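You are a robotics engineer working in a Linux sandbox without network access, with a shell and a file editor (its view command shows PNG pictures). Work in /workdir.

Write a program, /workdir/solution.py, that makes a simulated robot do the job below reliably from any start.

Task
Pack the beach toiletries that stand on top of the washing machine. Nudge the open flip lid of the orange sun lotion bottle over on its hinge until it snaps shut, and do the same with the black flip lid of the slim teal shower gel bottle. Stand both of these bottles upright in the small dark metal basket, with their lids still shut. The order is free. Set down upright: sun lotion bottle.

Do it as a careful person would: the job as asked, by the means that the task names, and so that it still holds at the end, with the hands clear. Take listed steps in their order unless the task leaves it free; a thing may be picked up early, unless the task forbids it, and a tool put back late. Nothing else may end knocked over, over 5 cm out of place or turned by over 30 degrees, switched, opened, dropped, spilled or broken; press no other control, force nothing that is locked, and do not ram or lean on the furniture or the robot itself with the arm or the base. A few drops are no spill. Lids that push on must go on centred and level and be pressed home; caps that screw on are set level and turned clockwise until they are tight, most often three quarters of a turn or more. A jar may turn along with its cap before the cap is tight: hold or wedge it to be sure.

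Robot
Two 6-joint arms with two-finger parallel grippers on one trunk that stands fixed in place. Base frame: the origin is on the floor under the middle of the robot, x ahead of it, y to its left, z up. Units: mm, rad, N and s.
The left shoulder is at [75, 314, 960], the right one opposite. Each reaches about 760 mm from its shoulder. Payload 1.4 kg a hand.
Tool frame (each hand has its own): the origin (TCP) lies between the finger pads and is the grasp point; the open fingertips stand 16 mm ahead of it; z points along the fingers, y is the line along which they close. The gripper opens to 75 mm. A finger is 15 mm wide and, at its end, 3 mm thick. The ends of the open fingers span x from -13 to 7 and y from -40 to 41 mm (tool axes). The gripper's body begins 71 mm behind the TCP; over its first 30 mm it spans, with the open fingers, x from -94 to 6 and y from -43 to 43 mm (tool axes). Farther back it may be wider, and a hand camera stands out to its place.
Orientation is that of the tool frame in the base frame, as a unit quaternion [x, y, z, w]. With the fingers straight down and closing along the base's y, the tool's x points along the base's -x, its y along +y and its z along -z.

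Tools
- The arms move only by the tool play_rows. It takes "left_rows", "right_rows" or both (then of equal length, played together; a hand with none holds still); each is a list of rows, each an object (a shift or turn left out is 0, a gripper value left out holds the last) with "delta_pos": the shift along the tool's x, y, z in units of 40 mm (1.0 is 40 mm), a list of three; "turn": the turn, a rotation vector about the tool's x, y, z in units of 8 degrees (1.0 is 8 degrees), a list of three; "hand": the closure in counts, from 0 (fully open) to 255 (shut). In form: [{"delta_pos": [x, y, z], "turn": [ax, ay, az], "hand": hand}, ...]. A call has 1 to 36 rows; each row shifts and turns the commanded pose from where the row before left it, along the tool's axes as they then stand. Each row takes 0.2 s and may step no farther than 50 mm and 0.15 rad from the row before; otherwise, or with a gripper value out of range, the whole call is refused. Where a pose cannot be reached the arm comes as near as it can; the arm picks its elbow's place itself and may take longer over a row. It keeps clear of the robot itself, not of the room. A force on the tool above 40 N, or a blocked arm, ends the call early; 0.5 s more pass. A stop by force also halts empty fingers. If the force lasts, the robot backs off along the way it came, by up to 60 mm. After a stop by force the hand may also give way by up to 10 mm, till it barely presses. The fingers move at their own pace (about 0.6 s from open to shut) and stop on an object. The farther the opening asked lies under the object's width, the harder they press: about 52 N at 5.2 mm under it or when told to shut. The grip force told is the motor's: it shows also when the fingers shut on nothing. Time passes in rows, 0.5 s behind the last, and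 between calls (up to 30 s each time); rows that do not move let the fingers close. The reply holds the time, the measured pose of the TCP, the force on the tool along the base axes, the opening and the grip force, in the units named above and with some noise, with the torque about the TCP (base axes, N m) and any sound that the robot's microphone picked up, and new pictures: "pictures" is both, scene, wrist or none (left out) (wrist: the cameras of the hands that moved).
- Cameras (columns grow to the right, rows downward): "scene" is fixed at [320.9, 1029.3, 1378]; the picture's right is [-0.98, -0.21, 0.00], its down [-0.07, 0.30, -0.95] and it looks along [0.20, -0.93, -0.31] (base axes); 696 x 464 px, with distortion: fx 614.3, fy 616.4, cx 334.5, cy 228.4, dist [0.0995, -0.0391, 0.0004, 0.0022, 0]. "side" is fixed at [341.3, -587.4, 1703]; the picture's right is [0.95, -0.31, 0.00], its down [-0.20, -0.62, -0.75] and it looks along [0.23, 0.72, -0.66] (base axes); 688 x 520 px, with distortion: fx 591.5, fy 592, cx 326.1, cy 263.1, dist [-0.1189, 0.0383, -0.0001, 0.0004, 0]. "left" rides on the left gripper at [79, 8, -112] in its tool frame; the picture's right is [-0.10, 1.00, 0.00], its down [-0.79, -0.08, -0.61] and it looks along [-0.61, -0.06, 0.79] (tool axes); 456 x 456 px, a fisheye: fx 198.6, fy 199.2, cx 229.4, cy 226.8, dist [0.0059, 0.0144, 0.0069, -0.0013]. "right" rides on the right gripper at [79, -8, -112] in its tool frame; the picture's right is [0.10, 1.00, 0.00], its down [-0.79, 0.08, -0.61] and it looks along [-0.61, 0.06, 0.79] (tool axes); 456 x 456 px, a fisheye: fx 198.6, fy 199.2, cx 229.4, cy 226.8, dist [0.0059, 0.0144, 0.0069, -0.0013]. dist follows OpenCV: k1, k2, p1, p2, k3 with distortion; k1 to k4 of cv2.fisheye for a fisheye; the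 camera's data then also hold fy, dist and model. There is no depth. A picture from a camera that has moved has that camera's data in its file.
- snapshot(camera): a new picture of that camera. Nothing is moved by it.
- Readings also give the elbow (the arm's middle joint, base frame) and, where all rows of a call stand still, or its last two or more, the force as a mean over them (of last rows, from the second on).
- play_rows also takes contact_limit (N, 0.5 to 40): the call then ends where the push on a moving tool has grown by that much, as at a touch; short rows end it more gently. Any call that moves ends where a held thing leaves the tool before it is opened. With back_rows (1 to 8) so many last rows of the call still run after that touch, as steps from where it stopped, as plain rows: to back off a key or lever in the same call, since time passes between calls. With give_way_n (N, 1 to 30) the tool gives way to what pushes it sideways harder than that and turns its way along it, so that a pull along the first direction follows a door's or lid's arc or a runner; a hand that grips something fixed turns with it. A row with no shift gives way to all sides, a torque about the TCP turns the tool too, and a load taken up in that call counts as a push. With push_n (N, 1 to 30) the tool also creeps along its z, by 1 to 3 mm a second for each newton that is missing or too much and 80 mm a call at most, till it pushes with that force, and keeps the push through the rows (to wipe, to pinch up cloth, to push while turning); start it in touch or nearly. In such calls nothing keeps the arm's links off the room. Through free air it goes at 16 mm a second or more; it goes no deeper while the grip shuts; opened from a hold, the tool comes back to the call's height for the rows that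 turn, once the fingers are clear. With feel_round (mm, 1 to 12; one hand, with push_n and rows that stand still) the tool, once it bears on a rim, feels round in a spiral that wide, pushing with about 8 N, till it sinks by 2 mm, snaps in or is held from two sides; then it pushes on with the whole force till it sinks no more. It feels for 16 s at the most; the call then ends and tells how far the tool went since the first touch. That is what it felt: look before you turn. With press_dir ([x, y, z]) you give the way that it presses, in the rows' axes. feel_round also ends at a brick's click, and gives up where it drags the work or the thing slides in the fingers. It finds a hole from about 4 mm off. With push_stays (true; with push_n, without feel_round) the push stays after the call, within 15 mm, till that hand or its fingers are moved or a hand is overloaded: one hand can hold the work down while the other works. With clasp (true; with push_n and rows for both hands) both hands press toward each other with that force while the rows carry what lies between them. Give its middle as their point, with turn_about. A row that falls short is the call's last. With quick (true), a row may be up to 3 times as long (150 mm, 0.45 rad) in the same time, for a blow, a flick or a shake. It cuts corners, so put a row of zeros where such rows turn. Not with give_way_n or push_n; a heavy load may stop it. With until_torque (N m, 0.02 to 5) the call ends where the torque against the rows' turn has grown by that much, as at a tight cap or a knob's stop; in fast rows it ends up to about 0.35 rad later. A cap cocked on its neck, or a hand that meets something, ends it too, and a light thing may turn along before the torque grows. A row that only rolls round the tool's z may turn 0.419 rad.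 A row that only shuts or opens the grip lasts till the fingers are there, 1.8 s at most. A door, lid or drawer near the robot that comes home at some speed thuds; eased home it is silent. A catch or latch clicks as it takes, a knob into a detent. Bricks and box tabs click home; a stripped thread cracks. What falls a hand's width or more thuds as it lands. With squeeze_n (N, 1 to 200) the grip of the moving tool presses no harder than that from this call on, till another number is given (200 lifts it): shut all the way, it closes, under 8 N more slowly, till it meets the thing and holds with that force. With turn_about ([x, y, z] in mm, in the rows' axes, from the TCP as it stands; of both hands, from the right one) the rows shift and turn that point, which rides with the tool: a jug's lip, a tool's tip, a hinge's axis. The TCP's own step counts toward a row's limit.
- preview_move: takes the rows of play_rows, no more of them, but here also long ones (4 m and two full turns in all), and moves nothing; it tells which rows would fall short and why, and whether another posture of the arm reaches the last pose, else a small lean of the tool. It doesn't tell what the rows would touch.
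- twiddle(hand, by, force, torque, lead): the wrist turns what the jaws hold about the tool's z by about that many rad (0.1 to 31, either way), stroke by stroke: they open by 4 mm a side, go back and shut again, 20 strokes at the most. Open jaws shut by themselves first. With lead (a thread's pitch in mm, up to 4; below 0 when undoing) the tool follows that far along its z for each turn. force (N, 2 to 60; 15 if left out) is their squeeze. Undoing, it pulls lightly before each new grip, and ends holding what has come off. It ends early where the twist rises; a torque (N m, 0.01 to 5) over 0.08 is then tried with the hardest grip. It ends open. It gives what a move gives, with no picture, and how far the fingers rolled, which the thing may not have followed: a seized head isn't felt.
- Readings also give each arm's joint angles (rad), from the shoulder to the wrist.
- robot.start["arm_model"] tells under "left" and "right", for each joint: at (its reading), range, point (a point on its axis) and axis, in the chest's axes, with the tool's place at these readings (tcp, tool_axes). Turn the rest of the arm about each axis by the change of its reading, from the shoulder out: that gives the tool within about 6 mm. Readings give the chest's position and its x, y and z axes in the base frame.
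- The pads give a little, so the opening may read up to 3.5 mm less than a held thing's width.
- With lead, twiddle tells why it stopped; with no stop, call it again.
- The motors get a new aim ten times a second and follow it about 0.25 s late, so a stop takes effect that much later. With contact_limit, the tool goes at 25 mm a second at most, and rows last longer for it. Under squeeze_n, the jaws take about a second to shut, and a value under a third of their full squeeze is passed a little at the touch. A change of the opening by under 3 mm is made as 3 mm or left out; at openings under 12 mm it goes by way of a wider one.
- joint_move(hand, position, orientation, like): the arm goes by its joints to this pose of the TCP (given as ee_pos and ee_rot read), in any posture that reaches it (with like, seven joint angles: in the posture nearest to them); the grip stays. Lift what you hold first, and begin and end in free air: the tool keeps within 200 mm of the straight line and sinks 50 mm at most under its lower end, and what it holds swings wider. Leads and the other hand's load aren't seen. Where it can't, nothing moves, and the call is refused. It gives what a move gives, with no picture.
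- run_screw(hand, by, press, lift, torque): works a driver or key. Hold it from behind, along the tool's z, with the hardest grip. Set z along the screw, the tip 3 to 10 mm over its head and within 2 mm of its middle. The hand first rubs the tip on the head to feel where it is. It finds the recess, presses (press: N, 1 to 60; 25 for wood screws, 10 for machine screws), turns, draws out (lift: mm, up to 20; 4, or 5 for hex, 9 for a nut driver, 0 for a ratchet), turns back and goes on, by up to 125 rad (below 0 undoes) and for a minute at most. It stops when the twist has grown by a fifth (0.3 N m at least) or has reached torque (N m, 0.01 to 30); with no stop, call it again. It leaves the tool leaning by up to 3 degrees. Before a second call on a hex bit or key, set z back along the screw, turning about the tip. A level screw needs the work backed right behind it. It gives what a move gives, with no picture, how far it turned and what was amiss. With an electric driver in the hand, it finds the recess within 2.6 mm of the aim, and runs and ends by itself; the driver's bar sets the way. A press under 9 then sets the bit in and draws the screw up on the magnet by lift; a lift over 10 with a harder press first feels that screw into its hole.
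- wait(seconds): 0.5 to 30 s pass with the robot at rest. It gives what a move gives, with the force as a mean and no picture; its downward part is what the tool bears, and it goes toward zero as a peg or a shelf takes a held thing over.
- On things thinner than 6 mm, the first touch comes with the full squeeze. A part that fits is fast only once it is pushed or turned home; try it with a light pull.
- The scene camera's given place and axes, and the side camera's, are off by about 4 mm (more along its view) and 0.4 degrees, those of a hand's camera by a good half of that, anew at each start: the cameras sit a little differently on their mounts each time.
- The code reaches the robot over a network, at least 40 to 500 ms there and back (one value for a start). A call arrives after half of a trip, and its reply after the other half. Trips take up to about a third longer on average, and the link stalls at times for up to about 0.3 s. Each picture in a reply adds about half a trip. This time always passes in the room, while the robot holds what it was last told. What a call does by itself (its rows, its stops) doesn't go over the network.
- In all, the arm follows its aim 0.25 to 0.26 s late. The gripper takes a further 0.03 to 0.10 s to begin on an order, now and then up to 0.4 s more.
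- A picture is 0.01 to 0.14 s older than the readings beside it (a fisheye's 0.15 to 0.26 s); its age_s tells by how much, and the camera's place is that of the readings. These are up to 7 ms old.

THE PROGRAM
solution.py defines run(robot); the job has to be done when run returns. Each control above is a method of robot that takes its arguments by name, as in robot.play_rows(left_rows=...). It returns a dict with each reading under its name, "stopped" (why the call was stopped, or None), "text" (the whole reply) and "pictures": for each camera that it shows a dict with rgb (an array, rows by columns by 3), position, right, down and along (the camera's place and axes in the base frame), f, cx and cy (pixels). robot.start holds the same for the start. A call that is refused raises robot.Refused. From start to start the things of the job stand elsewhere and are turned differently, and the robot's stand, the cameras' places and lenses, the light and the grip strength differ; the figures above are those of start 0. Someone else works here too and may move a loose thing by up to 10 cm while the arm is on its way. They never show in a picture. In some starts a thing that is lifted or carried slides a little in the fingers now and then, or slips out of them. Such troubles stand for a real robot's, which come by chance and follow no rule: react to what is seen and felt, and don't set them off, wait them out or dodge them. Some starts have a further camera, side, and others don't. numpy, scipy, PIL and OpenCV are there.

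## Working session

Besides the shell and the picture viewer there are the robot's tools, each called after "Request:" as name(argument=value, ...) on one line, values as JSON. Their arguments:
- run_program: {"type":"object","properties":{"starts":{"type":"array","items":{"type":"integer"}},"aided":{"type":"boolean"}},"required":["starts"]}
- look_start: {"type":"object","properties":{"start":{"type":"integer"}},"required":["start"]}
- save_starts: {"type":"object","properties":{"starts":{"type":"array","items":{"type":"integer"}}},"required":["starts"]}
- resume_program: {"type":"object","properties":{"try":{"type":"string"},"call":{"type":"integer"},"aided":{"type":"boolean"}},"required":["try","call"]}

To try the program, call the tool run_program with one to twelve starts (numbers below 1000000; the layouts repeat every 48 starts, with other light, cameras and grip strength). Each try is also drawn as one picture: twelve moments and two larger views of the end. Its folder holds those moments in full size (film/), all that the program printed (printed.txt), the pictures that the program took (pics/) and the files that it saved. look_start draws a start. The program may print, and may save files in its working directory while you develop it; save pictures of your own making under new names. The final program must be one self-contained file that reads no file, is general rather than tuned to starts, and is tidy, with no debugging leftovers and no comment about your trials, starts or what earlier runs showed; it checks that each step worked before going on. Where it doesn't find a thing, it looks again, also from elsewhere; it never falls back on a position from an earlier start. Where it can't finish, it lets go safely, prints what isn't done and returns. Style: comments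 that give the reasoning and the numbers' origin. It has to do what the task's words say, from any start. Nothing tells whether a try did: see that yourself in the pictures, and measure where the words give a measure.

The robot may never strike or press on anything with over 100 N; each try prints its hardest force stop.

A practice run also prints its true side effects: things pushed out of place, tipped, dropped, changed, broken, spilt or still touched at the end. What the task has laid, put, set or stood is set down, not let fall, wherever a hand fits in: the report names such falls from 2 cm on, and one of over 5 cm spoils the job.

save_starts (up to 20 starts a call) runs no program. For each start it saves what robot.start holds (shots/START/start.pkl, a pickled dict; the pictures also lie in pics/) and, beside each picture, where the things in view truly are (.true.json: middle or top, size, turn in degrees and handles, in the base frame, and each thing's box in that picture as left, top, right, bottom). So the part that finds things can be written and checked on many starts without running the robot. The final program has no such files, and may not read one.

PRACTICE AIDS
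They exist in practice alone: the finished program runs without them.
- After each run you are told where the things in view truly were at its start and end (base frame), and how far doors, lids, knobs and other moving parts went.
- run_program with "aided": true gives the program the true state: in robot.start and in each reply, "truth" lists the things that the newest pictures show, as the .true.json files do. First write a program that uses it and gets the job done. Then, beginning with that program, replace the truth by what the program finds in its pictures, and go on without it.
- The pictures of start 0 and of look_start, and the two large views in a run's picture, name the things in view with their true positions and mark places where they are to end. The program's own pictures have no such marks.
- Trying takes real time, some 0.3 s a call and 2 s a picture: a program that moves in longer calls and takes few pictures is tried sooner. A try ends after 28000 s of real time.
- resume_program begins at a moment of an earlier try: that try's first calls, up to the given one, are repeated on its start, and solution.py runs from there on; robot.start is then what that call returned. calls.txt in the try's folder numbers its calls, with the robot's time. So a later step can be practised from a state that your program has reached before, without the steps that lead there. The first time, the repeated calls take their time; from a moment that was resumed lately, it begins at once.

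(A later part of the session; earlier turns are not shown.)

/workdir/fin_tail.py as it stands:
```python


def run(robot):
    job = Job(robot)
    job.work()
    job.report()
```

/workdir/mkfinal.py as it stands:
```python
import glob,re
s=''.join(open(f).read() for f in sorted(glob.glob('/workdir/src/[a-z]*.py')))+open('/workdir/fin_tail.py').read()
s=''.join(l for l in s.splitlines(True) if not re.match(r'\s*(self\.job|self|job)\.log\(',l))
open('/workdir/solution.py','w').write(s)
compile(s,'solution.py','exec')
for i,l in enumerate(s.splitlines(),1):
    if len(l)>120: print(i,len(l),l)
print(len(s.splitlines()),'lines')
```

```bash
cd /workdir; cp -r src src_049; python3 mkfinal.py; sed -n 1,350p solution.py
```

```text
1425 lines
"""Shuts the flip lids of the sun lotion and the shower gel, and stands both bottles in the basket.

The job is a loop: survey the worktop, do the next step that is still open, survey again. A step that
does not work raises Setback, once any bottle in the hand has been stood down, and is tried again from
the new survey. A lid counts as shut when its click was heard and no survey shows it standing up; a
bottle counts as packed when the survey shows it upright within the basket's walls.

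Things are found by fitting their outlines to the pictures. The arms are soft and their readings are
off by degrees, so each picture of a hand camera is first squared to the room's straight lines, and a
hand works by what it has seen itself from close by.

Lengths are in mm. Poses are 4 x 4 matrices, in the base frame unless said otherwise.
"""
import contextlib
import copy

import cv2
import numpy as np
from scipy.spatial import ConvexHull
from scipy.spatial.transform import Rotation

UP = np.array([0.0, 0.0, 1.0])
WORKTOP = 850.0   # standard appliance height; only the first guess, each close look measures it


class Setback(Exception):
    """A step did not work; the job is looked at afresh and the step is tried again."""


# ------------------------------------------------------------------ geometry

def unit(v):
    v = np.asarray(v, float)
    return v / np.maximum(np.linalg.norm(v, axis=-1, keepdims=True), 1e-12)


def rot(v):
    return Rotation.from_rotvec(v).as_matrix()


def rotvec(R):
    return Rotation.from_matrix(R).as_rotvec()


def squared(axes):
    """The rotation nearest to three axes that are given with rounding."""
    u, _, vt = np.linalg.svd(np.array(axes, float).T)
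    return u @ vt


def spin(degrees):
    return rot(UP * np.radians(degrees))


def pose(R, p):
    """A 4 x 4 pose, or a stack of them."""
    T = np.zeros(np.broadcast_shapes(np.shape(R)[:-2], np.shape(p)[:-1]) + (4, 4))
    T[..., :3, :3], T[..., :3, 3], T[..., 3, 3] = R, p, 1
    return T


def place(T, points):
    return np.asarray(points, float) @ T[:3, :3].T + T[:3, 3]


def shifted(T, by):
    return pose(T[..., :3, :3], T[..., :3, 3] + by)


def between(a, b, shares):
    """Poses on the straight way from a to b."""
    turn = rotvec(a[:3, :3].T @ b[:3, :3])
    shares = np.asarray(shares, float)[..., None]
    return pose(a[:3, :3] @ rot(shares * turn), a[:3, 3] + shares * (b[:3, 3] - a[:3, 3]))


def distance(a, b):
    """From pose to pose in mm. A radian counts like 300 mm, about as in a row's limits of 50 mm and 0.15 rad."""
    return max(np.linalg.norm(a[:3, 3] - b[:3, 3]), 300 * np.linalg.norm(rotvec(a[:3, :3].T @ b[:3, :3])))


def line(poses, pace):
    """Poses at most pace mm apart, from behind the first one through all the others."""
    counts = [1 + int(distance(a, b) / pace) for a, b in zip(poses, poses[1:])]
    return np.vstack([between(a, b, np.arange(1, n + 1) / n) for a, b, n in zip(poses, poses[1:], counts)])


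def heading(v):
    return np.degrees(np.arctan2(v[1], v[0]))


def lean(T):
    """Degrees between a thing's own z and the vertical."""
    return np.degrees(np.arccos(np.clip(T[2, 2], -1, 1)))


def aim(yaw, pitch, roll=0.0):
    """Tool axes with the fingers heading for yaw, pitch degrees under level, the camera below."""
    fingers_down = np.diag([-1.0, 1.0, -1.0])
    return spin(yaw) @ rot([0, np.radians(pitch - 90), 0]) @ fingers_down @ spin(roll)


def oval(a, b, z, power=2.4, n=48):
    """A level superellipse; 2.4 is the squareness of the bottles' sections."""
    t = (np.arange(n) + 0.5) * 2 * np.pi / n
    x, y = (np.sign(c) * np.abs(c) ** (2 / power) for c in (np.cos(t), np.sin(t)))
    return np.stack([a * x, b * y, np.full(n, z)], -1)


def box(xs, ys, zs):
    return np.array([[x, y, z] for x in xs for y in ys for z in zs], float)


# The hand as convex parts in tool axes: from the gripper's given spans, the camera's given place, and pictures.

def finger(side, opening):
    """Corners of one finger: a triangular plate, 3 mm thick at its end and 24 at its root."""
    outline = [(7, 16, 3), (-11, 16, 3), (7, -55, 24), (-94, -55, 24), (7, -68, 24), (-94, -68, 24)]
    return np.array([[x, side * (opening / 2 + y), z] for x, z, thick in outline for y in (0, thick)])


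PALM = box((-94, 7), (-43, 43), (-66, -101))
WRIST = box((-74, -14), (-30, 30), (-101, -200))
CAMERA = box((-14, 93), (-20, 20), (-98, -128))   # with its stalk


def hand_parts(opening):
    """The fingers come first, the camera last."""
    return [finger(-1, opening), finger(1, opening), PALM, WRIST, CAMERA]


def gaps(goals, parts, points):
    """For each tool pose, how far the points stay from the convex parts (tool axes), at the least."""
    least = np.full(len(goals), np.inf)
    for part in parts:
        faces = np.unique(ConvexHull(part).equations.round(5), axis=0)
        normals = np.float32(faces[:, :3] @ np.swapaxes(goals[:, :3, :3], 1, 2))
        offsets = np.float32(faces[:, 3:] - normals @ goals[:, :3, 3:])
        least = np.minimum(least, (normals @ np.float32(points.T) + offsets).max(1).min(1))
    return least


# ------------------------------------------------------------------ pictures

def sample(image, uv):
    """Bilinear samples of an image at any array of pixel positions; 0 outside it."""
    points = np.asarray(uv, np.float32).reshape(-1, 2)
    padded = np.vstack([points, np.zeros((-len(points) % 512, 2), np.float32)])   # remap takes no long single row
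    values = cv2.remap(image, padded.reshape(-1, 512, 2), None, cv2.INTER_LINEAR)
    values = values.reshape(len(padded), *image.shape[2:])[:len(points)]
    return values.reshape(np.shape(uv)[:-1] + image.shape[2:])


class View:
    """One picture with its camera. `free` is 1 where the picture shows the room."""

    def __init__(self, picture):
        self.rgb = np.ascontiguousarray(picture["rgb"]).astype(np.uint8)
        self.colour = self.rgb.astype(np.float32)
        self.grey = self.colour.mean(2)
        self.hsv = cv2.cvtColor(cv2.GaussianBlur(self.colour, (0, 0), 0.8) / 255, cv2.COLOR_RGB2HSV)
        self.pos = np.array(picture["position"], float)
        self.R = squared([picture[key] for key in ("right", "down", "along")])
        self.f = np.array([picture["f"], picture.get("fy", picture["f"])], float)
        self.c = np.array([picture["cx"], picture["cy"]], float)
        self.dist = np.r_[picture.get("dist", []), np.zeros(5)][:5]
        self.fisheye = picture.get("model") == "fisheye"
        # The picture's border and the fisheye's black ring would pass for edges.
        self.free = np.zeros(self.grey.shape, np.float32)
        self.free[3:-3, 3:-3] = 1
        if self.fisheye:
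            rows, columns = np.indices(self.grey.shape)
            self.free *= np.hypot(columns - self.c[0], rows - self.c[1]) < min(self.grey.shape) / 2 - 6

    def pixels(self, q):
        """Pixels of points in the camera's own axes: OpenCV's two lens models, cut off well outside the picture."""
        k = self.dist
        if self.fisheye:
            r = np.hypot(q[..., 0], q[..., 1]) + 1e-9
            t = np.minimum(np.arctan2(r, q[..., 2]), 1.9)
            t = t * np.polyval([k[3], k[2], k[1], k[0], 1], t * t)
            return self.c + self.f * q[..., :2] * (t / r)[..., None]
        x, y = (np.clip(q[..., i] / np.maximum(q[..., 2], 1e-6), -1.1, 1.1) for i in (0, 1))
        r2 = x * x + y * y
        g = np.polyval([k[4], k[1], k[0], 1], r2)
        return self.c + self.f * np.stack([x * g + 2 * k[2] * x * y + k[3] * (r2 + 2 * x * x),
                                           y * g + 2 * k[3] * x * y + k[2] * (r2 + 2 * y * y)], -1)

    def project(self, points):
        return self.pixels((np.asarray(points, float) - self.pos) @ self.R)

    def flat(self, points, corners):
        """Points in mm as an ideal camera here would see them; aimed at a body's nearest corner, it sees all of it."""
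        ahead = corners[np.linalg.norm(corners - self.pos, axis=1).argmin()] - self.pos
        w, d = unit(ahead), points - self.pos
        a = unit(np.cross(w, self.R[:, 1]))
        scale = np.linalg.norm(ahead) / np.maximum(d @ w, 1)
        return (np.stack([d @ a, d @ np.cross(w, a)], -1) * scale[:, None]).astype(np.float32)

    def outline(self, corners):
        """Points in space along a convex body's outline, some 2.5 pixels apart, and its outward normals in pixels."""
        a = corners[cv2.convexHull(self.flat(corners, corners), returnPoints=False)[:, 0]]
        b = np.roll(a, -1, 0)
        run = np.r_[0, np.cumsum(np.linalg.norm(self.project(b) - self.project(a), axis=1) + 1e-6)]
        count = int(np.clip(run[-1] / 2.5, 24, 160))
        at = (np.arange(count) + 0.5) * run[-1] / count
        k = np.searchsorted(run, at) - 1
        points = a[k] + (b - a)[k] * ((at - run[k]) / np.diff(run)[k])[:, None]
        uv = self.project(points)
        normals = unit(self.project(points + 0.2 * unit(b - a)[k]) - uv) @ [[0, -1], [1, 0]]
        return points, normals * np.sign(np.sum(normals * (uv - uv.mean(0))))

    def depth_in(self, points, corners):
        """How many mm the points lie inside the outline of a convex body (below 0: outside)."""
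        hull = cv2.convexHull(self.flat(corners, corners))[:, 0]
        outward = unit(np.roll(hull, -1, 0) - hull) @ [[0, -1], [1, 0]]
        return -((self.flat(points, corners)[:, None] - hull) * outward).sum(-1).max(1)

    def without(self, bodies):
        """The same view, less what these convex bodies cover."""
        view = copy.copy(self)
        view.free = self.free.copy()
        for corners in bodies:
            polygon = np.round(self.project(self.outline(corners)[0])).astype(np.int32)
            cv2.fillPoly(view.free, [polygon], 0)
            cv2.polylines(view.free, [polygon], True, 0, 5)
        return view

    def shows(self, points):
        return sample(self.free, self.project(points)) > 0.9

    def tint(self, hue, spread, saturation):
        """0 to 1 for each pixel: how well it matches a strong colour. Under a tenth of white, hue is only grain."""
        h, s, v = np.moveaxis(self.hsv, 2, 0)
        return (np.clip((spread - np.abs((h - hue + 180) % 360 - 180)) / 6, 0, 1)
                * np.clip((s - saturation) / 0.12, 0, 1) * np.clip((v - 0.07) / 0.05, 0, 1))


def seek_edges(view, image, points, normals, reach):
    """Along each normal, within reach pixels: where the image falls most steeply, and by how much.

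    Of a colour image any change counts. Nearer edges are preferred.
    """
    step = max(0.5, reach / 8)
    s = np.arange(-np.ceil(reach / step) - 2, np.ceil(reach / step) + 3) * step
    across = view.project(points)[:, None] + s[:, None] * normals[:, None]
    along = (normals @ [[0, -1], [1, 0]])[:, None]
    profile = np.mean([sample(image, across + o * along) for o in (-0.8, 0, 0.8)], 0)   # three, against the grain
    fall, s = profile[:, :-4] - profile[:, 4:], s[2:-2]
    if fall.ndim == 3:
        fall = np.linalg.norm(fall, axis=-1)
    k = np.clip((fall * np.exp(-0.5 * (s / reach) ** 2)).argmax(1), 1, len(s) - 2)
    a, b, c = (fall[np.arange(len(k)), k + i] for i in (-1, 0, 1))
    offset = s[k] + step / 2 * np.clip((a - c) / np.minimum(a - 2 * b + c, -1e-6), -1, 1)   # a parabola's peak
    return offset, b * ((b >= a) & (b >= c))


def straight_lines(view):
    """The two end rays of each straight line in a fisheye picture, found in five unbent cut-outs."""
    f, half = 260.0, 200   # 75 degrees each, a little finer than the fisheye's own 200 pixels a radian
    rows, columns = np.mgrid[-half:half + 1, -half:half + 1]
    grid = np.stack([columns / f, rows / f, np.ones(rows.shape)], -1)
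    detector = cv2.createLineSegmentDetector(cv2.LSD_REFINE_STD, 0.8, 0.6, 1.0)
    ends = [np.zeros((0, 2, 3))]
    for turn in ((0, 0, 0), (0.5, 0.6, 0), (0.5, -0.6, 0), (-0.5, 0.65, 0), (-0.5, -0.65, 0)):
        uv = view.pixels(grid @ rot(turn).T).astype(np.float32)
        found = detector.detect(cv2.remap(view.grey.astype(np.uint8), uv, None, cv2.INTER_CUBIC))[0]
        if found is not None:
            xy = (found.reshape(-1, 2, 2) - half) / f
            ends.append(unit(np.dstack([xy, np.ones((len(xy), 2))])) @ rot(turn).T)
    a, b = np.moveaxis(np.vstack(ends), 1, 0)
    keep = np.linalg.norm(a - b, axis=1) > 0.07   # 14 pixels; shorter lines tell their direction too poorly
    for t in (0.1, 0.5, 0.9):
        keep &= sample(view.free, view.pixels(a + t * (b - a))) > 0.5
    return a[keep], b[keep]


def true_axes(view, guesses):
    """A hand camera's true axes, from guesses that may be off by 0.1 rad, as the readings are.

    Tile joints, cupboards and machines run along the base axes, so the camera is turned until
    the planes through their lines hold those axes. Other lines lose their weight as the
    tolerance narrows. The result that most lines agree with wins.
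    """
    a, b = straight_lines(view)
    length, normal, middle = np.linalg.norm(a - b, axis=1), unit(np.cross(a, b)), unit(a + b)
    noise = 0.002 + 0.0012 / length   # each end is good to about a quarter of a pixel
    each, results = np.arange(len(a)), []
    for guess in guesses:
        R = guess
        for slack in np.r_[np.geomspace(0.1, 0.006, 10), np.zeros(4)]:
            lever = np.sqrt(np.maximum(1 - (middle @ R.T) ** 2, 0.05))
            miss = normal @ R.T / lever
            axis = np.abs(miss).argmin(1)
            miss = miss[each, axis]
            J = np.cross(normal @ R.T, np.eye(3)[axis]) / lever[each, axis, None]
            variance = noise ** 2 + slack ** 2
            agreement = 1 / (1 + miss ** 2 / (2 * variance)) ** 2
            weight = agreement * (length / 0.15 if slack else 1) / variance
            H = (J.T * weight) @ J + np.eye(3) / 0.1 ** 2
            R = rot(-np.linalg.solve(H, J.T @ (weight * miss) + rotvec(R @ guess.T) / 0.1 ** 2)) @ R
        results.append((agreement @ length, R))
    return max(results, key=lambda result: result[0])[1]


def fit(thing, T, views, doubt):
    """Moves a thing's model from pose T until its outline lies on the edges in all the views.

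    doubt: how far T may be off (3 x mm, 3 x degrees, base axes). Among several cameras, a fixed one
    may stand 4 mm from its given place, and a hand's 8 mm with its arm's error. Returns the pose, the
    thing's pose as each view has it, and for each view the share of the outline that has an edge within
    a pixel (a view of less than 30 % of the outline counts the rest as missing).
    """
    play = [0.1] if len(views) == 1 else [8 if view.fisheye else 4 for view in views]
    spread = np.r_[doubt[:3], np.radians(doubt[3:]), np.repeat(play, 3)]
    x, shares = np.zeros(len(spread)), np.zeros(len(views))

    def posed(i=None):
        now = pose(rot(x[3:6]) @ T[:3, :3], T[:3, 3] + x[:3])
        return now if i is None else shifted(now, x[6 + 3 * i:9 + 3 * i])

    # Edges are sought first as far off as the doubt allows, at last within 2 pixels.
    widest = [max(12, 1.5 * max(doubt[:3]) * view.f[0] / np.linalg.norm(T[:3, 3] + 90 * T[:3, 2] - view.pos))
              for view in views]
    for stage in (1, 0.85, 0.7, 0.55, 0.4, 0.2, 0, 0, 0):
        H = np.diag(1 / spread ** 2)
        g = -H @ x
        for i, view in enumerate(views):
            reach = 2 * (widest[i] / 2) ** stage
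            points, normals, offset, found = thing.edges(view, posed(i), reach)
            shown = view.shows(points)
            shares[i] = np.sum(shown & found & (np.abs(offset) < 1)) / max(shown.sum(), 0.3 * len(shown))
            points, normals, offset = (a[shown & found] for a in (points, normals, offset))
            uv = view.project(points)
            slope = np.stack([((view.project(points + 0.1 * e) - uv) * normals).sum(1) / 0.1
                              for e in np.eye(3)], -1)
            J = np.zeros((len(points), len(x)))
            J[:, :3] = J[:, 6 + 3 * i:9 + 3 * i] = slope
            J[:, 3:6] = np.cross(points - posed(i)[:3, 3], slope)
            # A robust least-squares step: edges far from the outline belong to something else.
            scale = max(0.6, reach / 3)
            weight = 1 / (scale ** 2 + offset ** 2)
            weight *= scale ** 2 * weight
            H += (J.T * weight) @ J
            g += J.T @ (weight * offset)
        x += np.linalg.solve(H, g)
    return posed(), np.array([posed(i) for i in range(len(views))]), shares


# ------------------------------------------------------------------ the things
```

```bash
cd /workdir; sed -n 350,626p solution.py
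```

```text
# ------------------------------------------------------------------ the things

# Where things are sought: all of the worktop that the arms reach and some more, in cells of 5 mm.
AREA = np.stack(np.meshgrid(np.arange(380.0, 960, 5), np.arange(-520.0, 560, 5), indexing="ij"), -1)
TURNS = [np.eye(4), pose(spin(180), [0, 0, 0])]   # an outline alone does not tell these apart


def on_worktop(xy, height=0.0):
    return np.concatenate([xy, np.full(xy.shape[:-1] + (1,), WORKTOP + height)], -1)


def strong(fall, least):
    """Edges that stand out of the grain (least, in grey levels) and are a third as strong as the good ones."""
    return fall > max(least, np.percentile(fall, 75) / 3)


class Bottle:
    """A coloured body with a cap. Own axes: origin under its foot, x along its width."""

    def __init__(self, name, sections, cap, colour, contrast):
        """sections and cap: (half width, half depth, height), measured off pictures.

        colour: hue, its tolerance and the least saturation. contrast: RGB weights, 0 on any grey.
        """
        self.name, self.colour, self.contrast = name, colour, np.float32(contrast)
        self.sections = np.array([*sections, cap], float)
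        self.low, self.shoulder, self.height = sections[0][2], sections[-1][2], cap[2]
        self.body = np.vstack([oval(*section) for section in sections])
        self.cap = np.vstack([oval(cap[0], cap[1], z) for z in (self.shoulder, self.height)])
        self.skin = np.vstack([self.ring(z, 12) for z in np.linspace(0, self.height, 12)])   # points to keep clear of
        self.T = None   # its pose, while it is known

    def ring(self, z, n):
        a, b, heights = self.sections.T
        return oval(np.interp(z, heights, a), np.interp(z, heights, b), z, n=n)

    def outline(self, view, T):
        """The border of the coloured body: against the room, and against the cap."""
        body, cap = place(T, self.body), place(T, self.cap)
        (a, a_normals), (b, b_normals) = view.outline(body), view.outline(cap)
        bare, seam = view.depth_in(a, cap) < -0.7, view.depth_in(b, body) > 1
        return np.vstack([a[bare], b[seam]]), np.vstack([a_normals[bare], -b_normals[seam]])

    def edges(self, view, T, reach):
        points, normals = self.outline(view, T)
        offset, fall = seek_edges(view, view.colour @ self.contrast, points, normals, reach)
        return points, normals, offset, strong(fall, 8)

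    def likeness(self, view, feet):
        """For each place, up to 1: the colour is there where the body would be, and not around it."""
        tint, across = view.tint(*self.colour), unit(np.cross(feet - view.pos, UP))

        def mean(spots):
            return np.mean([sample(tint, view.project(feet + UP * z + across * y)) for y, z in spots], 0)

        heights, beside = np.linspace(self.low + 6, self.shoulder - 10, 7), self.sections[:, 0].max() + 12
        inside = [(y, z) for y in (-10, 10) for z in heights]
        around = [(y, z) for y in (-beside, beside) for z in heights[[1, 5]]]
        return np.clip(mean(inside) - mean(around + [(0, self.low - 30), (0, self.shoulder + 30)]), 0, 1)

    def guess(self, views):
        """The likeliest place on the worktop, and how many views' worth of colour speak for it."""
        feet = on_worktop(AREA)
        score = sum(self.likeness(view, feet) for view in views)
        return feet[np.unravel_index(score.argmax(), score.shape)], score.max()


class Toiletry(Bottle):
    """A bottle with a flip lid, which is hinged on the +y side of the cap's top rim."""

    HINGE, LID = 13.0, 8.0   # off pictures: the hinge's distance from the axis, and the lid's thickness

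    def __init__(self, *shape, band=None):
        """band: the heights between which a black label runs round the body."""
        super().__init__(*shape)
        self.band = band
        rings = np.array([self.ring(z, 16) for z in np.linspace(3, self.shoulder - 3, 28)])
        areas = np.cross((np.roll(rings, -1, 1) - np.roll(rings, 1, 1)) / 2, np.gradient(rings, axis=0))
        coloured = (rings[..., 2] < band[0]) | (rings[..., 2] > band[1]) if band else rings[..., 2] > 0
        self.patches, self.areas = rings[coloured], areas[coloured]
        a, b, _ = self.sections[-1]
        self.shut_lid = np.vstack([oval(a - inset, b - inset, self.height + z)
                                   for inset, z in ((0, 0.5), (0, self.LID - 2), (2, self.LID))])
        self.hinge = np.array([0, self.HINGE, self.height])
        self.skin = np.vstack([self.skin, self.shut_lid[-48::6]])
        self.hull = np.vstack([oval(34, 18.5, z, n=12) for z in (0, self.height + self.LID)])   # 1 mm round either
        self.shut = self.erect = self.packed = self.fetched = False
        self.presses = 0       # tries at the lid
        self.withstood = 0.0   # the hardest press on it so far, in N

    def outline(self, view, T):
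        """With the band's upper edge, which tells the height of a bottle whose sides are straight."""
        points, normals = super().outline(view, T)
        if self.band is None:
            return points, normals
        ring = self.ring(self.band[1], 48)
        edge, along = place(T, ring), (np.roll(ring, -1, 0) - ring) @ T[:3, :3].T
        facing = np.sum(unit(np.cross(along, T[:3, 2])) * unit(view.pos - edge), 1) > 0.4
        downward = unit(view.project(edge + 0.1 * along) - view.project(edge)) @ [[0, 1], [-1, 0]]
        return np.vstack([points, edge[facing]]), np.vstack([normals, downward[facing]])

    def cover(self, view, poses):
        """For each pose, the solid angle over which the body lies on its colour, less that on other colours;
        and the solid angle of all that the picture would show of it.

        Print and highlights of up to 8 mm are filled in. What is very dark may be the body in shadow,
        and counts neither way.
        """
        size = 1 + 2 * int(4 * view.f[0] / np.linalg.norm(poses[0, :3, 3] - view.pos) + 0.5)
        tint = cv2.morphologyEx(view.tint(*self.colour), cv2.MORPH_CLOSE, np.ones((size, size), np.uint8))
        evidence = tint - view.free * (1 - tint) * np.clip(view.hsv[..., 2] / 0.1 - 1, 0, 1)
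        turns = np.swapaxes(poses[:, :3, :3], 1, 2)
        points = self.patches @ turns + poses[:, None, :3, 3]
        rays, uv = view.pos - points, view.project(points)
        seen = np.maximum(np.sum(self.areas @ turns * rays, -1), 0) / np.linalg.norm(rays, axis=-1) ** 3
        return np.sum(seen * sample(evidence, uv), 1), np.sum(seen * sample(view.free, uv), 1)

    def match(self, view, T):
        """1 where the body would lie all on its colour, -1 where on none of it."""
        cover, whole = self.cover(view, T[None])
        return cover[0] / max(whole[0], 1e-3)

    def best_fit(self, view, T, guesses, doubt):
        """Edges alone may catch on print or highlights, so the guesses that cover most colour are fitted too."""
        fits = []
        for guess in (T, *guesses[np.argsort(-self.cover(view, guesses)[0])[[0, 2, 5]]]):
            fits.append(fit(self, fit(self, guess, [view], doubt)[0], [view], doubt))
        covers = self.cover(view, np.array([found for found, _, _ in fits]))[0]
        return fits[np.argmax(covers / max(covers.max(), 1e-3) + [shares[0] for _, _, shares in fits])][0]

    def refind(self, view, doubt):
        """Its standing pose within about doubt mm of the known one, and whether 70 % of it lie on its colour."""
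        guesses = shifted(self.T, box(*[np.linspace(-1.5, 1.5, 9) * doubt] * 3))
        T = self.best_fit(view, self.T, guesses, [doubt, doubt, doubt, 0.2, 0.2, 2])
        return T, self.match(view, T) > 0.4

    def find_slid(self, view, tool, T):
        """Its pose after it has slid or swung from pose T: down as far as its cap, in a hand pitched by 20 degrees."""
        swings = rot(np.radians(box([0], range(-18, 19, 6), range(-15, 16, 5))))
        slides = box(range(-8, 49, 8), [0], range(-16, 25, 8)) @ rot([0, np.radians(-20), 0]).T
        guesses = tool @ pose(swings[:, None], slides).reshape(-1, 4, 4) @ np.linalg.inv(tool) @ T
        return self.best_fit(view, T, guesses, [4, 4, 4, 3, 3, 4])

    def askew(self, height, width):
        """By how many degrees it is turned, if it is this wide between two fingers at this height."""
        angles = np.radians(np.arange(91))
        widths = 2 * (self.ring(height, 96)[:, :2] @ [np.sin(angles), np.cos(angles)]).max(0)
        return np.interp(width, widths, np.degrees(angles))

    def lid(self, angle):
        return (self.shut_lid - self.hinge) @ rot([-np.radians(angle), 0, 0]).T + self.hinge

    def find(self, views):
        """Like fit, from the likeliest place. The open lid shows the hinge's side; a folded one's is remembered."""
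        foot, _ = self.guess(views)
        T, own, shares = max((fit(self, pose(spin(yaw), foot), views, [15, 15, 3, 0.3, 0.3, 40])
                              for yaw in (0, 45, 90, 135)), key=lambda result: result[2].sum())
        known = self.T[:3, 0] if self.presses and self.T is not None else np.zeros(3)
        turn = max(TURNS, key=lambda turn: self.openness(views, own @ turn) + 0.12 * known @ (T @ turn)[:3, 0])
        return T @ turn, own @ turn, shares

    def openness(self, views, poses):
        """How well the views show the lid standing up, at the 80 degrees at which its hinge holds it."""
        return np.mean([self.lid_match(view, T, 80) for view, T in zip(views, poses)])

    def lid_match(self, view, T, angle):
        """The share of the lid's outline, at this angle, along which the picture has an edge."""
        points, normals = view.outline(place(T, self.lid(angle)))
        offset, fall = seek_edges(view, view.colour, points, normals, 2)
        hidden = np.maximum(view.depth_in(points, place(T, self.cap)), view.depth_in(points, place(T, self.body)))
        use = view.shows(points) & (hidden < -1)
        return np.sum(use * np.clip(fall / 25, 0, 1) * np.exp(-offset ** 2)) / max(use.sum(), 0.3 * len(use))


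def toiletries():
    lotion = Toiletry("sun lotion bottle",
                      [(23, 10.5, 0), (26.7, 14.6, 4), (29.2, 16.1, 15), (31.7, 17.2, 35), (32.8, 17.8, 55),
                       (32.3, 17.6, 75), (30.8, 16.9, 95), (27.2, 14.9, 115), (23.7, 12.9, 135.4)],
                      (23.6, 13, 151.6), (21, 19, 0.55), (1, 0, -1))
    gel = Toiletry("shower gel bottle",
                   [(28.8, 15.6, 0), (31.5, 17.2, 4), (32.7, 17.7, 12), (32.7, 17.7, 133), (30.4, 16.6, 143.5),
                    (26.3, 14.6, 150.5), (19.8, 13.4, 154.5), (16.2, 12.6, 155.9)],
                   (16.2, 12.6, 171.8), (178, 22, 0.35), (-1, 0.7, 0.3), band=(31.5, 48.8))
    return [lotion, gel]


def detergents():
    """The two tall bottles at the back, which are only kept clear of. Their colour begins above the label."""
    shape = [(39, 39, 128), (39, 39, 143), (17, 17, 183)], (19, 19, 203)
    return [Bottle("blue bottle", *shape, (210, 18, 0.35), (-1, 0, 1)),
            Bottle("pink bottle", *shape, (335, 26, 0.1), (0.6, -1, 0.4))]


class Basket:
    """The tray, measured off pictures. Own axes: origin under its middle, y along its length, handle toward -y."""

    name = "basket"
    HALF = np.array([80.0, 100.0])
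    WALL, FLOOR, RIM = 3.0, 4.0, 35.0
    HANDLE_Y = -25.0

    def __init__(self):
        t = np.linspace(0, np.pi / 2, 5)
        arc = np.stack([np.cos(t), np.sin(t)], -1)
        # The outline that pictures show: the corners and the upper and lower edges are rounded.
        self.tray = np.array([[sx * x, sy * y, z] for inset, z in ((1, 2), (0.5, self.RIM - 2))
                              for x, y in self.HALF - inset - 7 + 7 * arc for sx in (-1, 1) for sy in (-1, 1)])
        # The wire's middle line: a leg, a bend of 40 mm radius and a straight top, mirrored.
        half = np.vstack([[[79, 42], [79, 51]], [39, 60] + 40 * arc, [[28, 100], [17, 100], [6, 100]]])
        arch = np.vstack([half, half[::-1] * [-1, 1]])
        self.handle = np.insert(arch, 1, self.HANDLE_Y, axis=1)
        rim = box((-1, 1), (-1, 1), [1])[[0, 1, 3, 2, 0]] * [*(self.HALF - self.WALL), self.RIM]
        self.skin = np.vstack([self.handle, *(np.linspace(a, b, 16) for a, b in zip(rim, rim[1:]))])
        self.T = None

    def edges(self, view, T, reach):
        points, normals = view.outline(place(T, self.tray))
        offset, fall = seek_edges(view, -view.grey, points, normals, reach)
        return points, normals, offset, strong(fall, 15)

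    def refind(self, view, doubt):
        """Its pose within about doubt mm of the known one, and whether more edges lie there than by chance."""
        T, _, shares = fit(self, self.T, [view], [doubt, doubt, doubt, 0.3, 0.3, 3])
        return T, shares[0] > 0.3

    def holds(self, point):
        return bool((np.abs(place(np.linalg.inv(self.T), point)[:2]) < self.HALF).all())

    def pieces_before(self, view, point):
        """Boxes round the wire and the walls, give or take 6 mm, that are nearer to a camera than a point is."""
        return [place(self.T, spot + box((-9, 9), (-9, 9), (-9 if spot[2] > self.RIM else -self.RIM, 9)))
                for spot in self.skin
                if np.linalg.norm((place(self.T, spot) - view.pos)[:2]) < np.linalg.norm((point - view.pos)[:2])]

    def guesses(self, views):
        """Poses at which a dark rectangle with a light surround lies on the worktop, best first."""
        dark, seen = 0, 1e-3
        for view in views:
            uv = view.project(on_worktop(AREA, self.RIM / 2))
            grey, free = sample(view.grey, uv), sample(view.free, uv) > 0.9
            if free.any():
                # Against the worktop's own white: fully dark under a quarter of it, not at all over two thirds.
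                dark = dark + free * np.clip(1.5 - 2.2 * grey / np.percentile(grey[free], 80), 0, 1)
                seen = seen + free
        grid = np.stack(np.mgrid[-36:37, -36:37], -1) * 5.0
        found = []
        for yaw in range(0, 180, 10):
            beyond = (np.abs(grid @ spin(yaw)[:2, :2]) - self.HALF).max(-1)
            inside, around = beyond < 0, (beyond > 10) & (beyond < 45)
            score = cv2.filter2D(np.float32(dark / seen), -1, inside / inside.sum() - around / around.sum())
            best = np.unravel_index(score.argmax(), score.shape)
            found.append((score[best], pose(spin(yaw), on_worktop(AREA[best]))))
        return [T for _, T in sorted(found, key=lambda item: -item[0])]

    def find(self, views):
        """Like fit, from the best guesses. The hand cameras show on which side the handle is."""
        guesses = self.guesses(views)
        guesses = guesses[:3] + [guesses[0] @ pose(spin(90), [0, 0, 0])]
        T, own, shares = max((fit(self, G, views, [15, 15, 3, 0.3, 0.3, 20]) for G in guesses),
                             key=lambda result: result[2].sum())
        turn = max(TURNS, key=lambda turn: sum(self.handle_match(view, P @ turn)
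                                               for view, P in zip(views, own) if view.fisheye))
        return T @ turn, own @ turn, shares

    def handle_match(self, view, T):
        """How clearly a thin line, darker or lighter than both its sides, runs along the handle."""
        points = place(T, self.handle)
        uv = view.project(points)
        normals = unit(np.gradient(uv, axis=0)) @ [[0, -1], [1, 0]]
        gap = 1.5 + 4 * view.f[0] / np.linalg.norm(points - view.pos, axis=1)   # beside the wire and its blur
        light = np.log(view.grey + 20)
        best = 0
        for shift in (-1.5, -0.75, 0, 0.75, 1.5):
            a, b, c = (sample(light, uv + normals * (shift + k * gap)[:, None]) for k in (-1, 0, 1))
            best = np.maximum(best, np.maximum(np.minimum(a, c) - b, b - np.maximum(a, c)))
        return np.mean(np.clip(best / 0.2, 0, 1) * view.shows(points))
```

Request:
run_program(starts=[176,178,168,147,144,145,146,148,149,150,151,152])

```text
start 176: the program ran to its end; ended at 405 s after 394 calls; force stops 0; side effects: none; picture: runs/050_start176/film.png
truly, at the start (base frame, mm): orange sun lotion bottle flip lid middle [661.0, 211.0, 1016.0], turned to 80.0 degrees (shut 0.0, open 150.0); teal shower gel bottle flip lid middle [652.0, -154.0, 1036.0], turned to 80.0 degrees (shut 0.0, open 150.0); sun lotion bottle middle [647.0, 214.0, 926.0], turned -102.0 degrees; top basket top [685.0, -21.0, 854.0], turned -90.0 degrees; shower gel bottle middle [653.0, -140.0, 936.0], turned 175.0 degrees; washing machine start button middle [544.0, -275.0, 760.0], slid to -0.0 (shut 0.0, open 2.0); washing machine power button middle [544.0, -170.0, 760.0], slid to -0.0 (shut 0.0, open 2.0); tumble dryer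 water tank middle [598.0, -462.0, 768.0], slid to 0.0 (shut 0.0, open 200.0); washing machine soap drawer middle [627.0, 166.0, 770.0], slid to 0.0 (shut 0.0, open 200.0); washing machine program dial middle [536.0, -15.0, 776.0], turned to 0.0 degrees (shut 0.0, open 315.0); tumble dryer program dial middle [516.0, -645.0, 776.0], turned to 0.0 degrees (shut 0.0, open 315.0); wire basket middle [685.0, -22.0, 902.0], turned -90.0 degrees
truly, at the end (base frame, mm): orange sun lotion bottle flip lid middle [702.0, 19.0, 1010.0], turned to -0.0 degrees (shut 0.0, open 150.0); teal shower gel bottle flip lid middle [694.0, -43.0, 1030.0], turned to -0.0 degrees (shut 0.0, open 150.0); sun lotion bottle middle [702.0, 19.0, 930.0], turned -174.0 degrees; top basket top [668.0, -19.0, 854.0], turned -90.0 degrees; shower gel bottle middle [694.0, -43.0, 940.0], turned -125.0 degrees; washing machine start button middle [544.0, -275.0, 760.0], slid to -0.0 (shut 0.0, open 2.0); washing machine power button middle [544.0, -170.0, 760.0], slid to -0.0 (shut 0.0, open 2.0); washing machine soap drawer middle [627.0, 166.0, 770.0], slid to 0.0 (shut 0.0, open 200.0)
truly, parts that move: orange sun lotion bottle flip lid turns from 0 (shut) to 150 (open) degrees: 80 at the start, -0 to 80.1 on the way, -0 at the end; teal shower gel bottle flip lid turns from 0 (shut) to 150 (open) degrees: 80 at the start, -0 to 80 on the way, -0 at the end; washing machine start button slides from 0 (shut) to 2 (open) mm: -0 at the start, -0 to -0 on the way, -0 at the end; washing machine power button slides from 0 (shut) to 2 (open) mm: -0 at the start, -0 to -0 on the way, -0 at the end; tumble dryer water tank slides from 0 (shut) to 200 (open) mm: 0 at the start, 0 to 0 on the way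, 0 at the end; washing machine soap drawer slides from 0 (shut) to 200 (open) mm: 0 at the start, 0 to 0 on the way, 0 at the end; washing machine program dial turns from 0 (shut) to 315 (open) degrees: 0 at the start, 0 to 0 on the way, 0 at the end; tumble dryer program dial turns from 0 (shut) to 315 (open) degrees: 0 at the start, 0 to 0 on the way, 0 at the end
Setback: the left arm was stopped in row 2 (left hand): the held thing left the tool.
Done: both bottles stand shut in the basket.

start 178: the program ran to its end; ended at 398 s after 339 calls; force stops 0; side effects: none; picture: runs/050_start178/film.png
truly, at the start (base frame, mm): orange sun lotion bottle flip lid middle [737.0, 231.0, 1016.0], turned to 80.0 degrees (shut 0.0, open 150.0); teal shower gel bottle flip lid middle [604.0, -275.0, 1036.0], turned to 80.0 degrees (shut 0.0, open 150.0); sun lotion bottle middle [738.0, 246.0, 926.0], turned 177.0 degrees; top basket top [611.0, -83.0, 854.0], turned 84.0 degrees; shower gel bottle middle [591.0, -282.0, 936.0], turned -61.0 degrees; washing machine start button middle [494.0, -275.0, 760.0], slid to -0.0 (shut 0.0, open 2.0); washing machine power button middle [494.0, -170.0, 760.0], slid to -0.0 (shut 0.0, open 2.0); tumble dryer water tank middle [548.0, -462.0, 768.0], slid to 0.0 (shut 0.0, open 200.0); washing machine soap drawer middle [577.0, 166.0, 770.0], slid to 0.0 (shut 0.0, open 200.0); wire basket middle [611.0, -83.0, 902.0], turned 84.0 degrees; washing machine program dial middle [486.0, -15.0, 776.0], turned to 0.0 degrees (shut 0.0, open 315.0); tumble dryer program dial middle [466.0, -645.0, 776.0], turned to 0.0 degrees (shut 0.0, open 315.0); laundry liquid bottle middle [780.0, 150.0, 950.0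], turned -90.0 degrees; laundry liquid bottle cap middle [780.0, 150.0, 1043.0], turned -90.0 degrees
truly, at the end (base frame, mm): orange sun lotion bottle flip lid middle [579.0, -55.0, 1010.0], turned to -0.0 degrees (shut 0.0, open 150.0); teal shower gel bottle flip lid middle [582.0, -120.0, 1030.0], turned to -0.0 degrees (shut 0.0, open 150.0); sun lotion bottle middle [579.0, -55.0, 930.0], turned 142.0 degrees; top basket top [611.0, -83.0, 854.0], turned 84.0 degrees; shower gel bottle middle [582.0, -119.0, 940.0], turned 7.0 degrees; washing machine start button middle [494.0, -275.0, 760.0], slid to -0.0 (shut 0.0, open 2.0); wire basket middle [611.0, -83.0, 902.0], turned 84.0 degrees; washing machine power button middle [494.0, -170.0, 760.0], slid to -0.0 (shut 0.0, open 2.0); laundry liquid bottle cap middle [780.0, 150.0, 1043.0], turned -90.0 degrees; washing machine soap drawer middle [577.0, 166.0, 770.0], slid to 0.0 (shut 0.0, open 200.0); washing machine program dial middle [486.0, -15.0, 776.0], turned to 0.0 degrees (shut 0.0, open 315.0); tumble dryer water tank middle [548.0, -462.0, 768.0], slid to 0.0 (shut 0.0, open 200.0); laundry liquid bottle middle [780.0, 150.0, 950.0], turned -90.0 degrees
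truly, parts that move: orange sun lotion bottle flip lid turns from 0 (shut) to 150 (open) degrees: 80 at the start, -0 to 80 on the way, -0 at the end; teal shower gel bottle flip lid turns from 0 (shut) to 150 (open) degrees: 80 at the start, -0 to 80 on the way, -0 at the end; washing machine start button slides from 0 (shut) to 2 (open) mm: -0 at the start, -0 to -0 on the way, -0 at the end; washing machine power button slides from 0 (shut) to 2 (open) mm: -0 at the start, -0 to -0 on the way, -0 at the end; tumble dryer water tank slides from 0 (shut) to 200 (open) mm: 0 at the start, 0 to 0 on the way, 0 at the end; washing machine soap drawer slides from 0 (shut) to 200 (open) mm: 0 at the start, 0 to 0 on the way, 0 at the end; washing machine program dial turns from 0 (shut) to 315 (open) degrees: 0 at the start, 0 to 0 on the way, 0 at the end; tumble dryer program dial turns from 0 (shut) to 315 (open) degrees: 0 at the start, 0 to 0 on the way, 0 at the end
Done: both bottles stand shut in the basket.

start 168: the program ran to its end; ended at 458 s after 407 calls; force stops 0; side effects: none; picture: runs/050_start168/film.png
truly, at the start (base frame, mm): orange sun lotion bottle flip lid middle [689.0, 283.0, 1016.0], turned to 80.0 degrees (shut 0.0, open 150.0); teal shower gel bottle flip lid middle [636.0, -246.0, 1036.0], turned to 80.0 degrees (shut 0.0, open 150.0); sun lotion bottle middle [697.0, 295.0, 926.0], turned 148.0 degrees; top basket top [651.0, 70.0, 854.0], turned 83.0 degrees; shower gel bottle middle [647.0, -236.0, 936.0], turned 132.0 degrees; washing machine start button middle [544.0, -225.0, 760.0], slid to -0.0 (shut 0.0, open 2.0); tumble dryer water tank middle [598.0, -412.0, 768.0], slid to 0.0 (shut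 0.0, open 200.0); washing machine power button middle [544.0, -120.0, 760.0], slid to -0.0 (shut 0.0, open 2.0); washing machine soap drawer middle [627.0, 216.0, 770.0], slid to 0.0 (shut 0.0, open 200.0); washing machine program dial middle [536.0, 35.0, 776.0], turned to 0.0 degrees (shut 0.0, open 315.0); tumble dryer program dial middle [516.0, -595.0, 776.0], turned to 0.0 degrees (shut 0.0, open 315.0); wire basket middle [651.0, 70.0, 902.0], turned 83.0 degrees; laundry liquid bottle middle [830.0, 200.0, 950.0], turned -90.0 degrees
truly, at the end (base frame, mm): orange sun lotion bottle flip lid middle [633.0, 109.0, 1010.0], turned to -0.0 degrees (shut 0.0, open 150.0); teal shower gel bottle flip lid middle [631.0, 36.0, 1030.0], turned to -0.0 degrees (shut 0.0, open 150.0); sun lotion bottle middle [633.0, 109.0, 930.0], turned 160.0 degrees; top basket top [652.0, 70.0, 854.0], turned 83.0 degrees; shower gel bottle middle [631.0, 36.0, 940.0], turned -171.0 degrees; washing machine start button middle [544.0, -225.0, 760.0], slid to -0.0 (shut 0.0, open 2.0); wire basket middle [652.0, 70.0, 902.0], turned 83.0 degrees; washing machine power button middle [544.0, -120.0, 760.0], slid to -0.0 (shut 0.0, open 2.0); washing machine soap drawer middle [627.0, 216.0, 770.0], slid to 0.0 (shut 0.0, open 200.0); washing machine program dial middle [536.0, 35.0, 776.0], turned to 0.0 degrees (shut 0.0, open 315.0); laundry liquid bottle cap middle [830.0, 200.0, 1043.0], turned -90.0 degrees; tumble dryer water tank middle [598.0, -412.0, 768.0], slid to 0.0 (shut 0.0, open 200.0)
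truly, parts that move: orange sun lotion bottle flip lid turns from 0 (shut) to 150 (open) degrees: 80 at the start, -0 to 80.1 on the way, -0 at the end; teal shower gel bottle flip lid turns from 0 (shut) to 150 (open) degrees: 80 at the start, -0 to 80 on the way, -0 at the end; washing machine start button slides from 0 (shut) to 2 (open) mm: -0 at the start, -0 to -0 on the way, -0 at the end; tumble dryer water tank slides from 0 (shut) to 200 (open) mm: 0 at the start, 0 to 0 on the way, 0 at the end; washing machine power button slides from 0 (shut) to 2 (open) mm: -0 at the start, -0 to -0 on the way, -0 at the end; washing machine soap drawer slides from 0 (shut) to 200 (open) mm: 0 at the start, 0 to 0 on the way, 0 at the end; washing machine program dial turns from 0 (shut) to 315 (open) degrees: 0 at the start, 0 to 0 on the way, 0 at the end; tumble dryer program dial turns from 0 (shut) to 315 (open) degrees: 0 at the start, 0 to 0 on the way, 0 at the end
Setback: the shower gel bottle has slid in the fingers.
Done: both bottles stand shut in the basket.

start 147: the program ran to its end; ended at 371 s after 342 calls; force stops 0; side effects: none; picture: runs/050_start147/film.png
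truly, at the start (base frame, mm): orange sun lotion bottle flip lid middle [549.0, 301.0, 1016.0], turned to 80.0 degrees (shut 0.0, open 150.0); teal shower gel bottle flip lid middle [531.0, -118.0, 1036.0], turned to 80.0 degrees (shut 0.0, open 150.0); sun lotion bottle middle [562.0, 295.0, 926.0], turned 67.0 degrees; top basket top [587.0, 99.0, 854.0], turned 112.0 degrees; shower gel bottle middle [517.0, -117.0, 936.0], turned -93.0 degrees; washing machine start button middle [494.0, -175.0, 760.0], slid to -0.0 (shut 0.0, open 2.0); tumble dryer water tank middle [548.0, -362.0, 768.0], slid to 0.0 (shut 0.0, open 200.0); washing machine power button middle [494.0, -70.0, 760.0], slid to -0.0 (shut 0.0, open 2.0); tumble dryer program dial middle [466.0, -545.0, 776.0], turned to 0.0 degrees (shut 0.0, open 315.0); washing machine soap drawer middle [577.0, 266.0, 770.0], slid to 0.0 (shut 0.0, open 200.0); washing machine program dial middle [486.0, 85.0, 776.0], turned to 0.0 degrees (shut 0.0, open 315.0); wire basket middle [587.0, 99.0, 902.0], turned 112.0 degrees; t-shirt middle [767.0, -504.0, 880.0], its own corners [[713.0, -349.0, 858.0], [829.0, -342.0, 855.0], [685.0, -449.0, 856.0], [851.0, -446.0, 861.0]], 26% lying open; tumble dryer power button middle [474.0, -700.0, 760.0], slid to -0.0 (shut 0.0, open 2.0)
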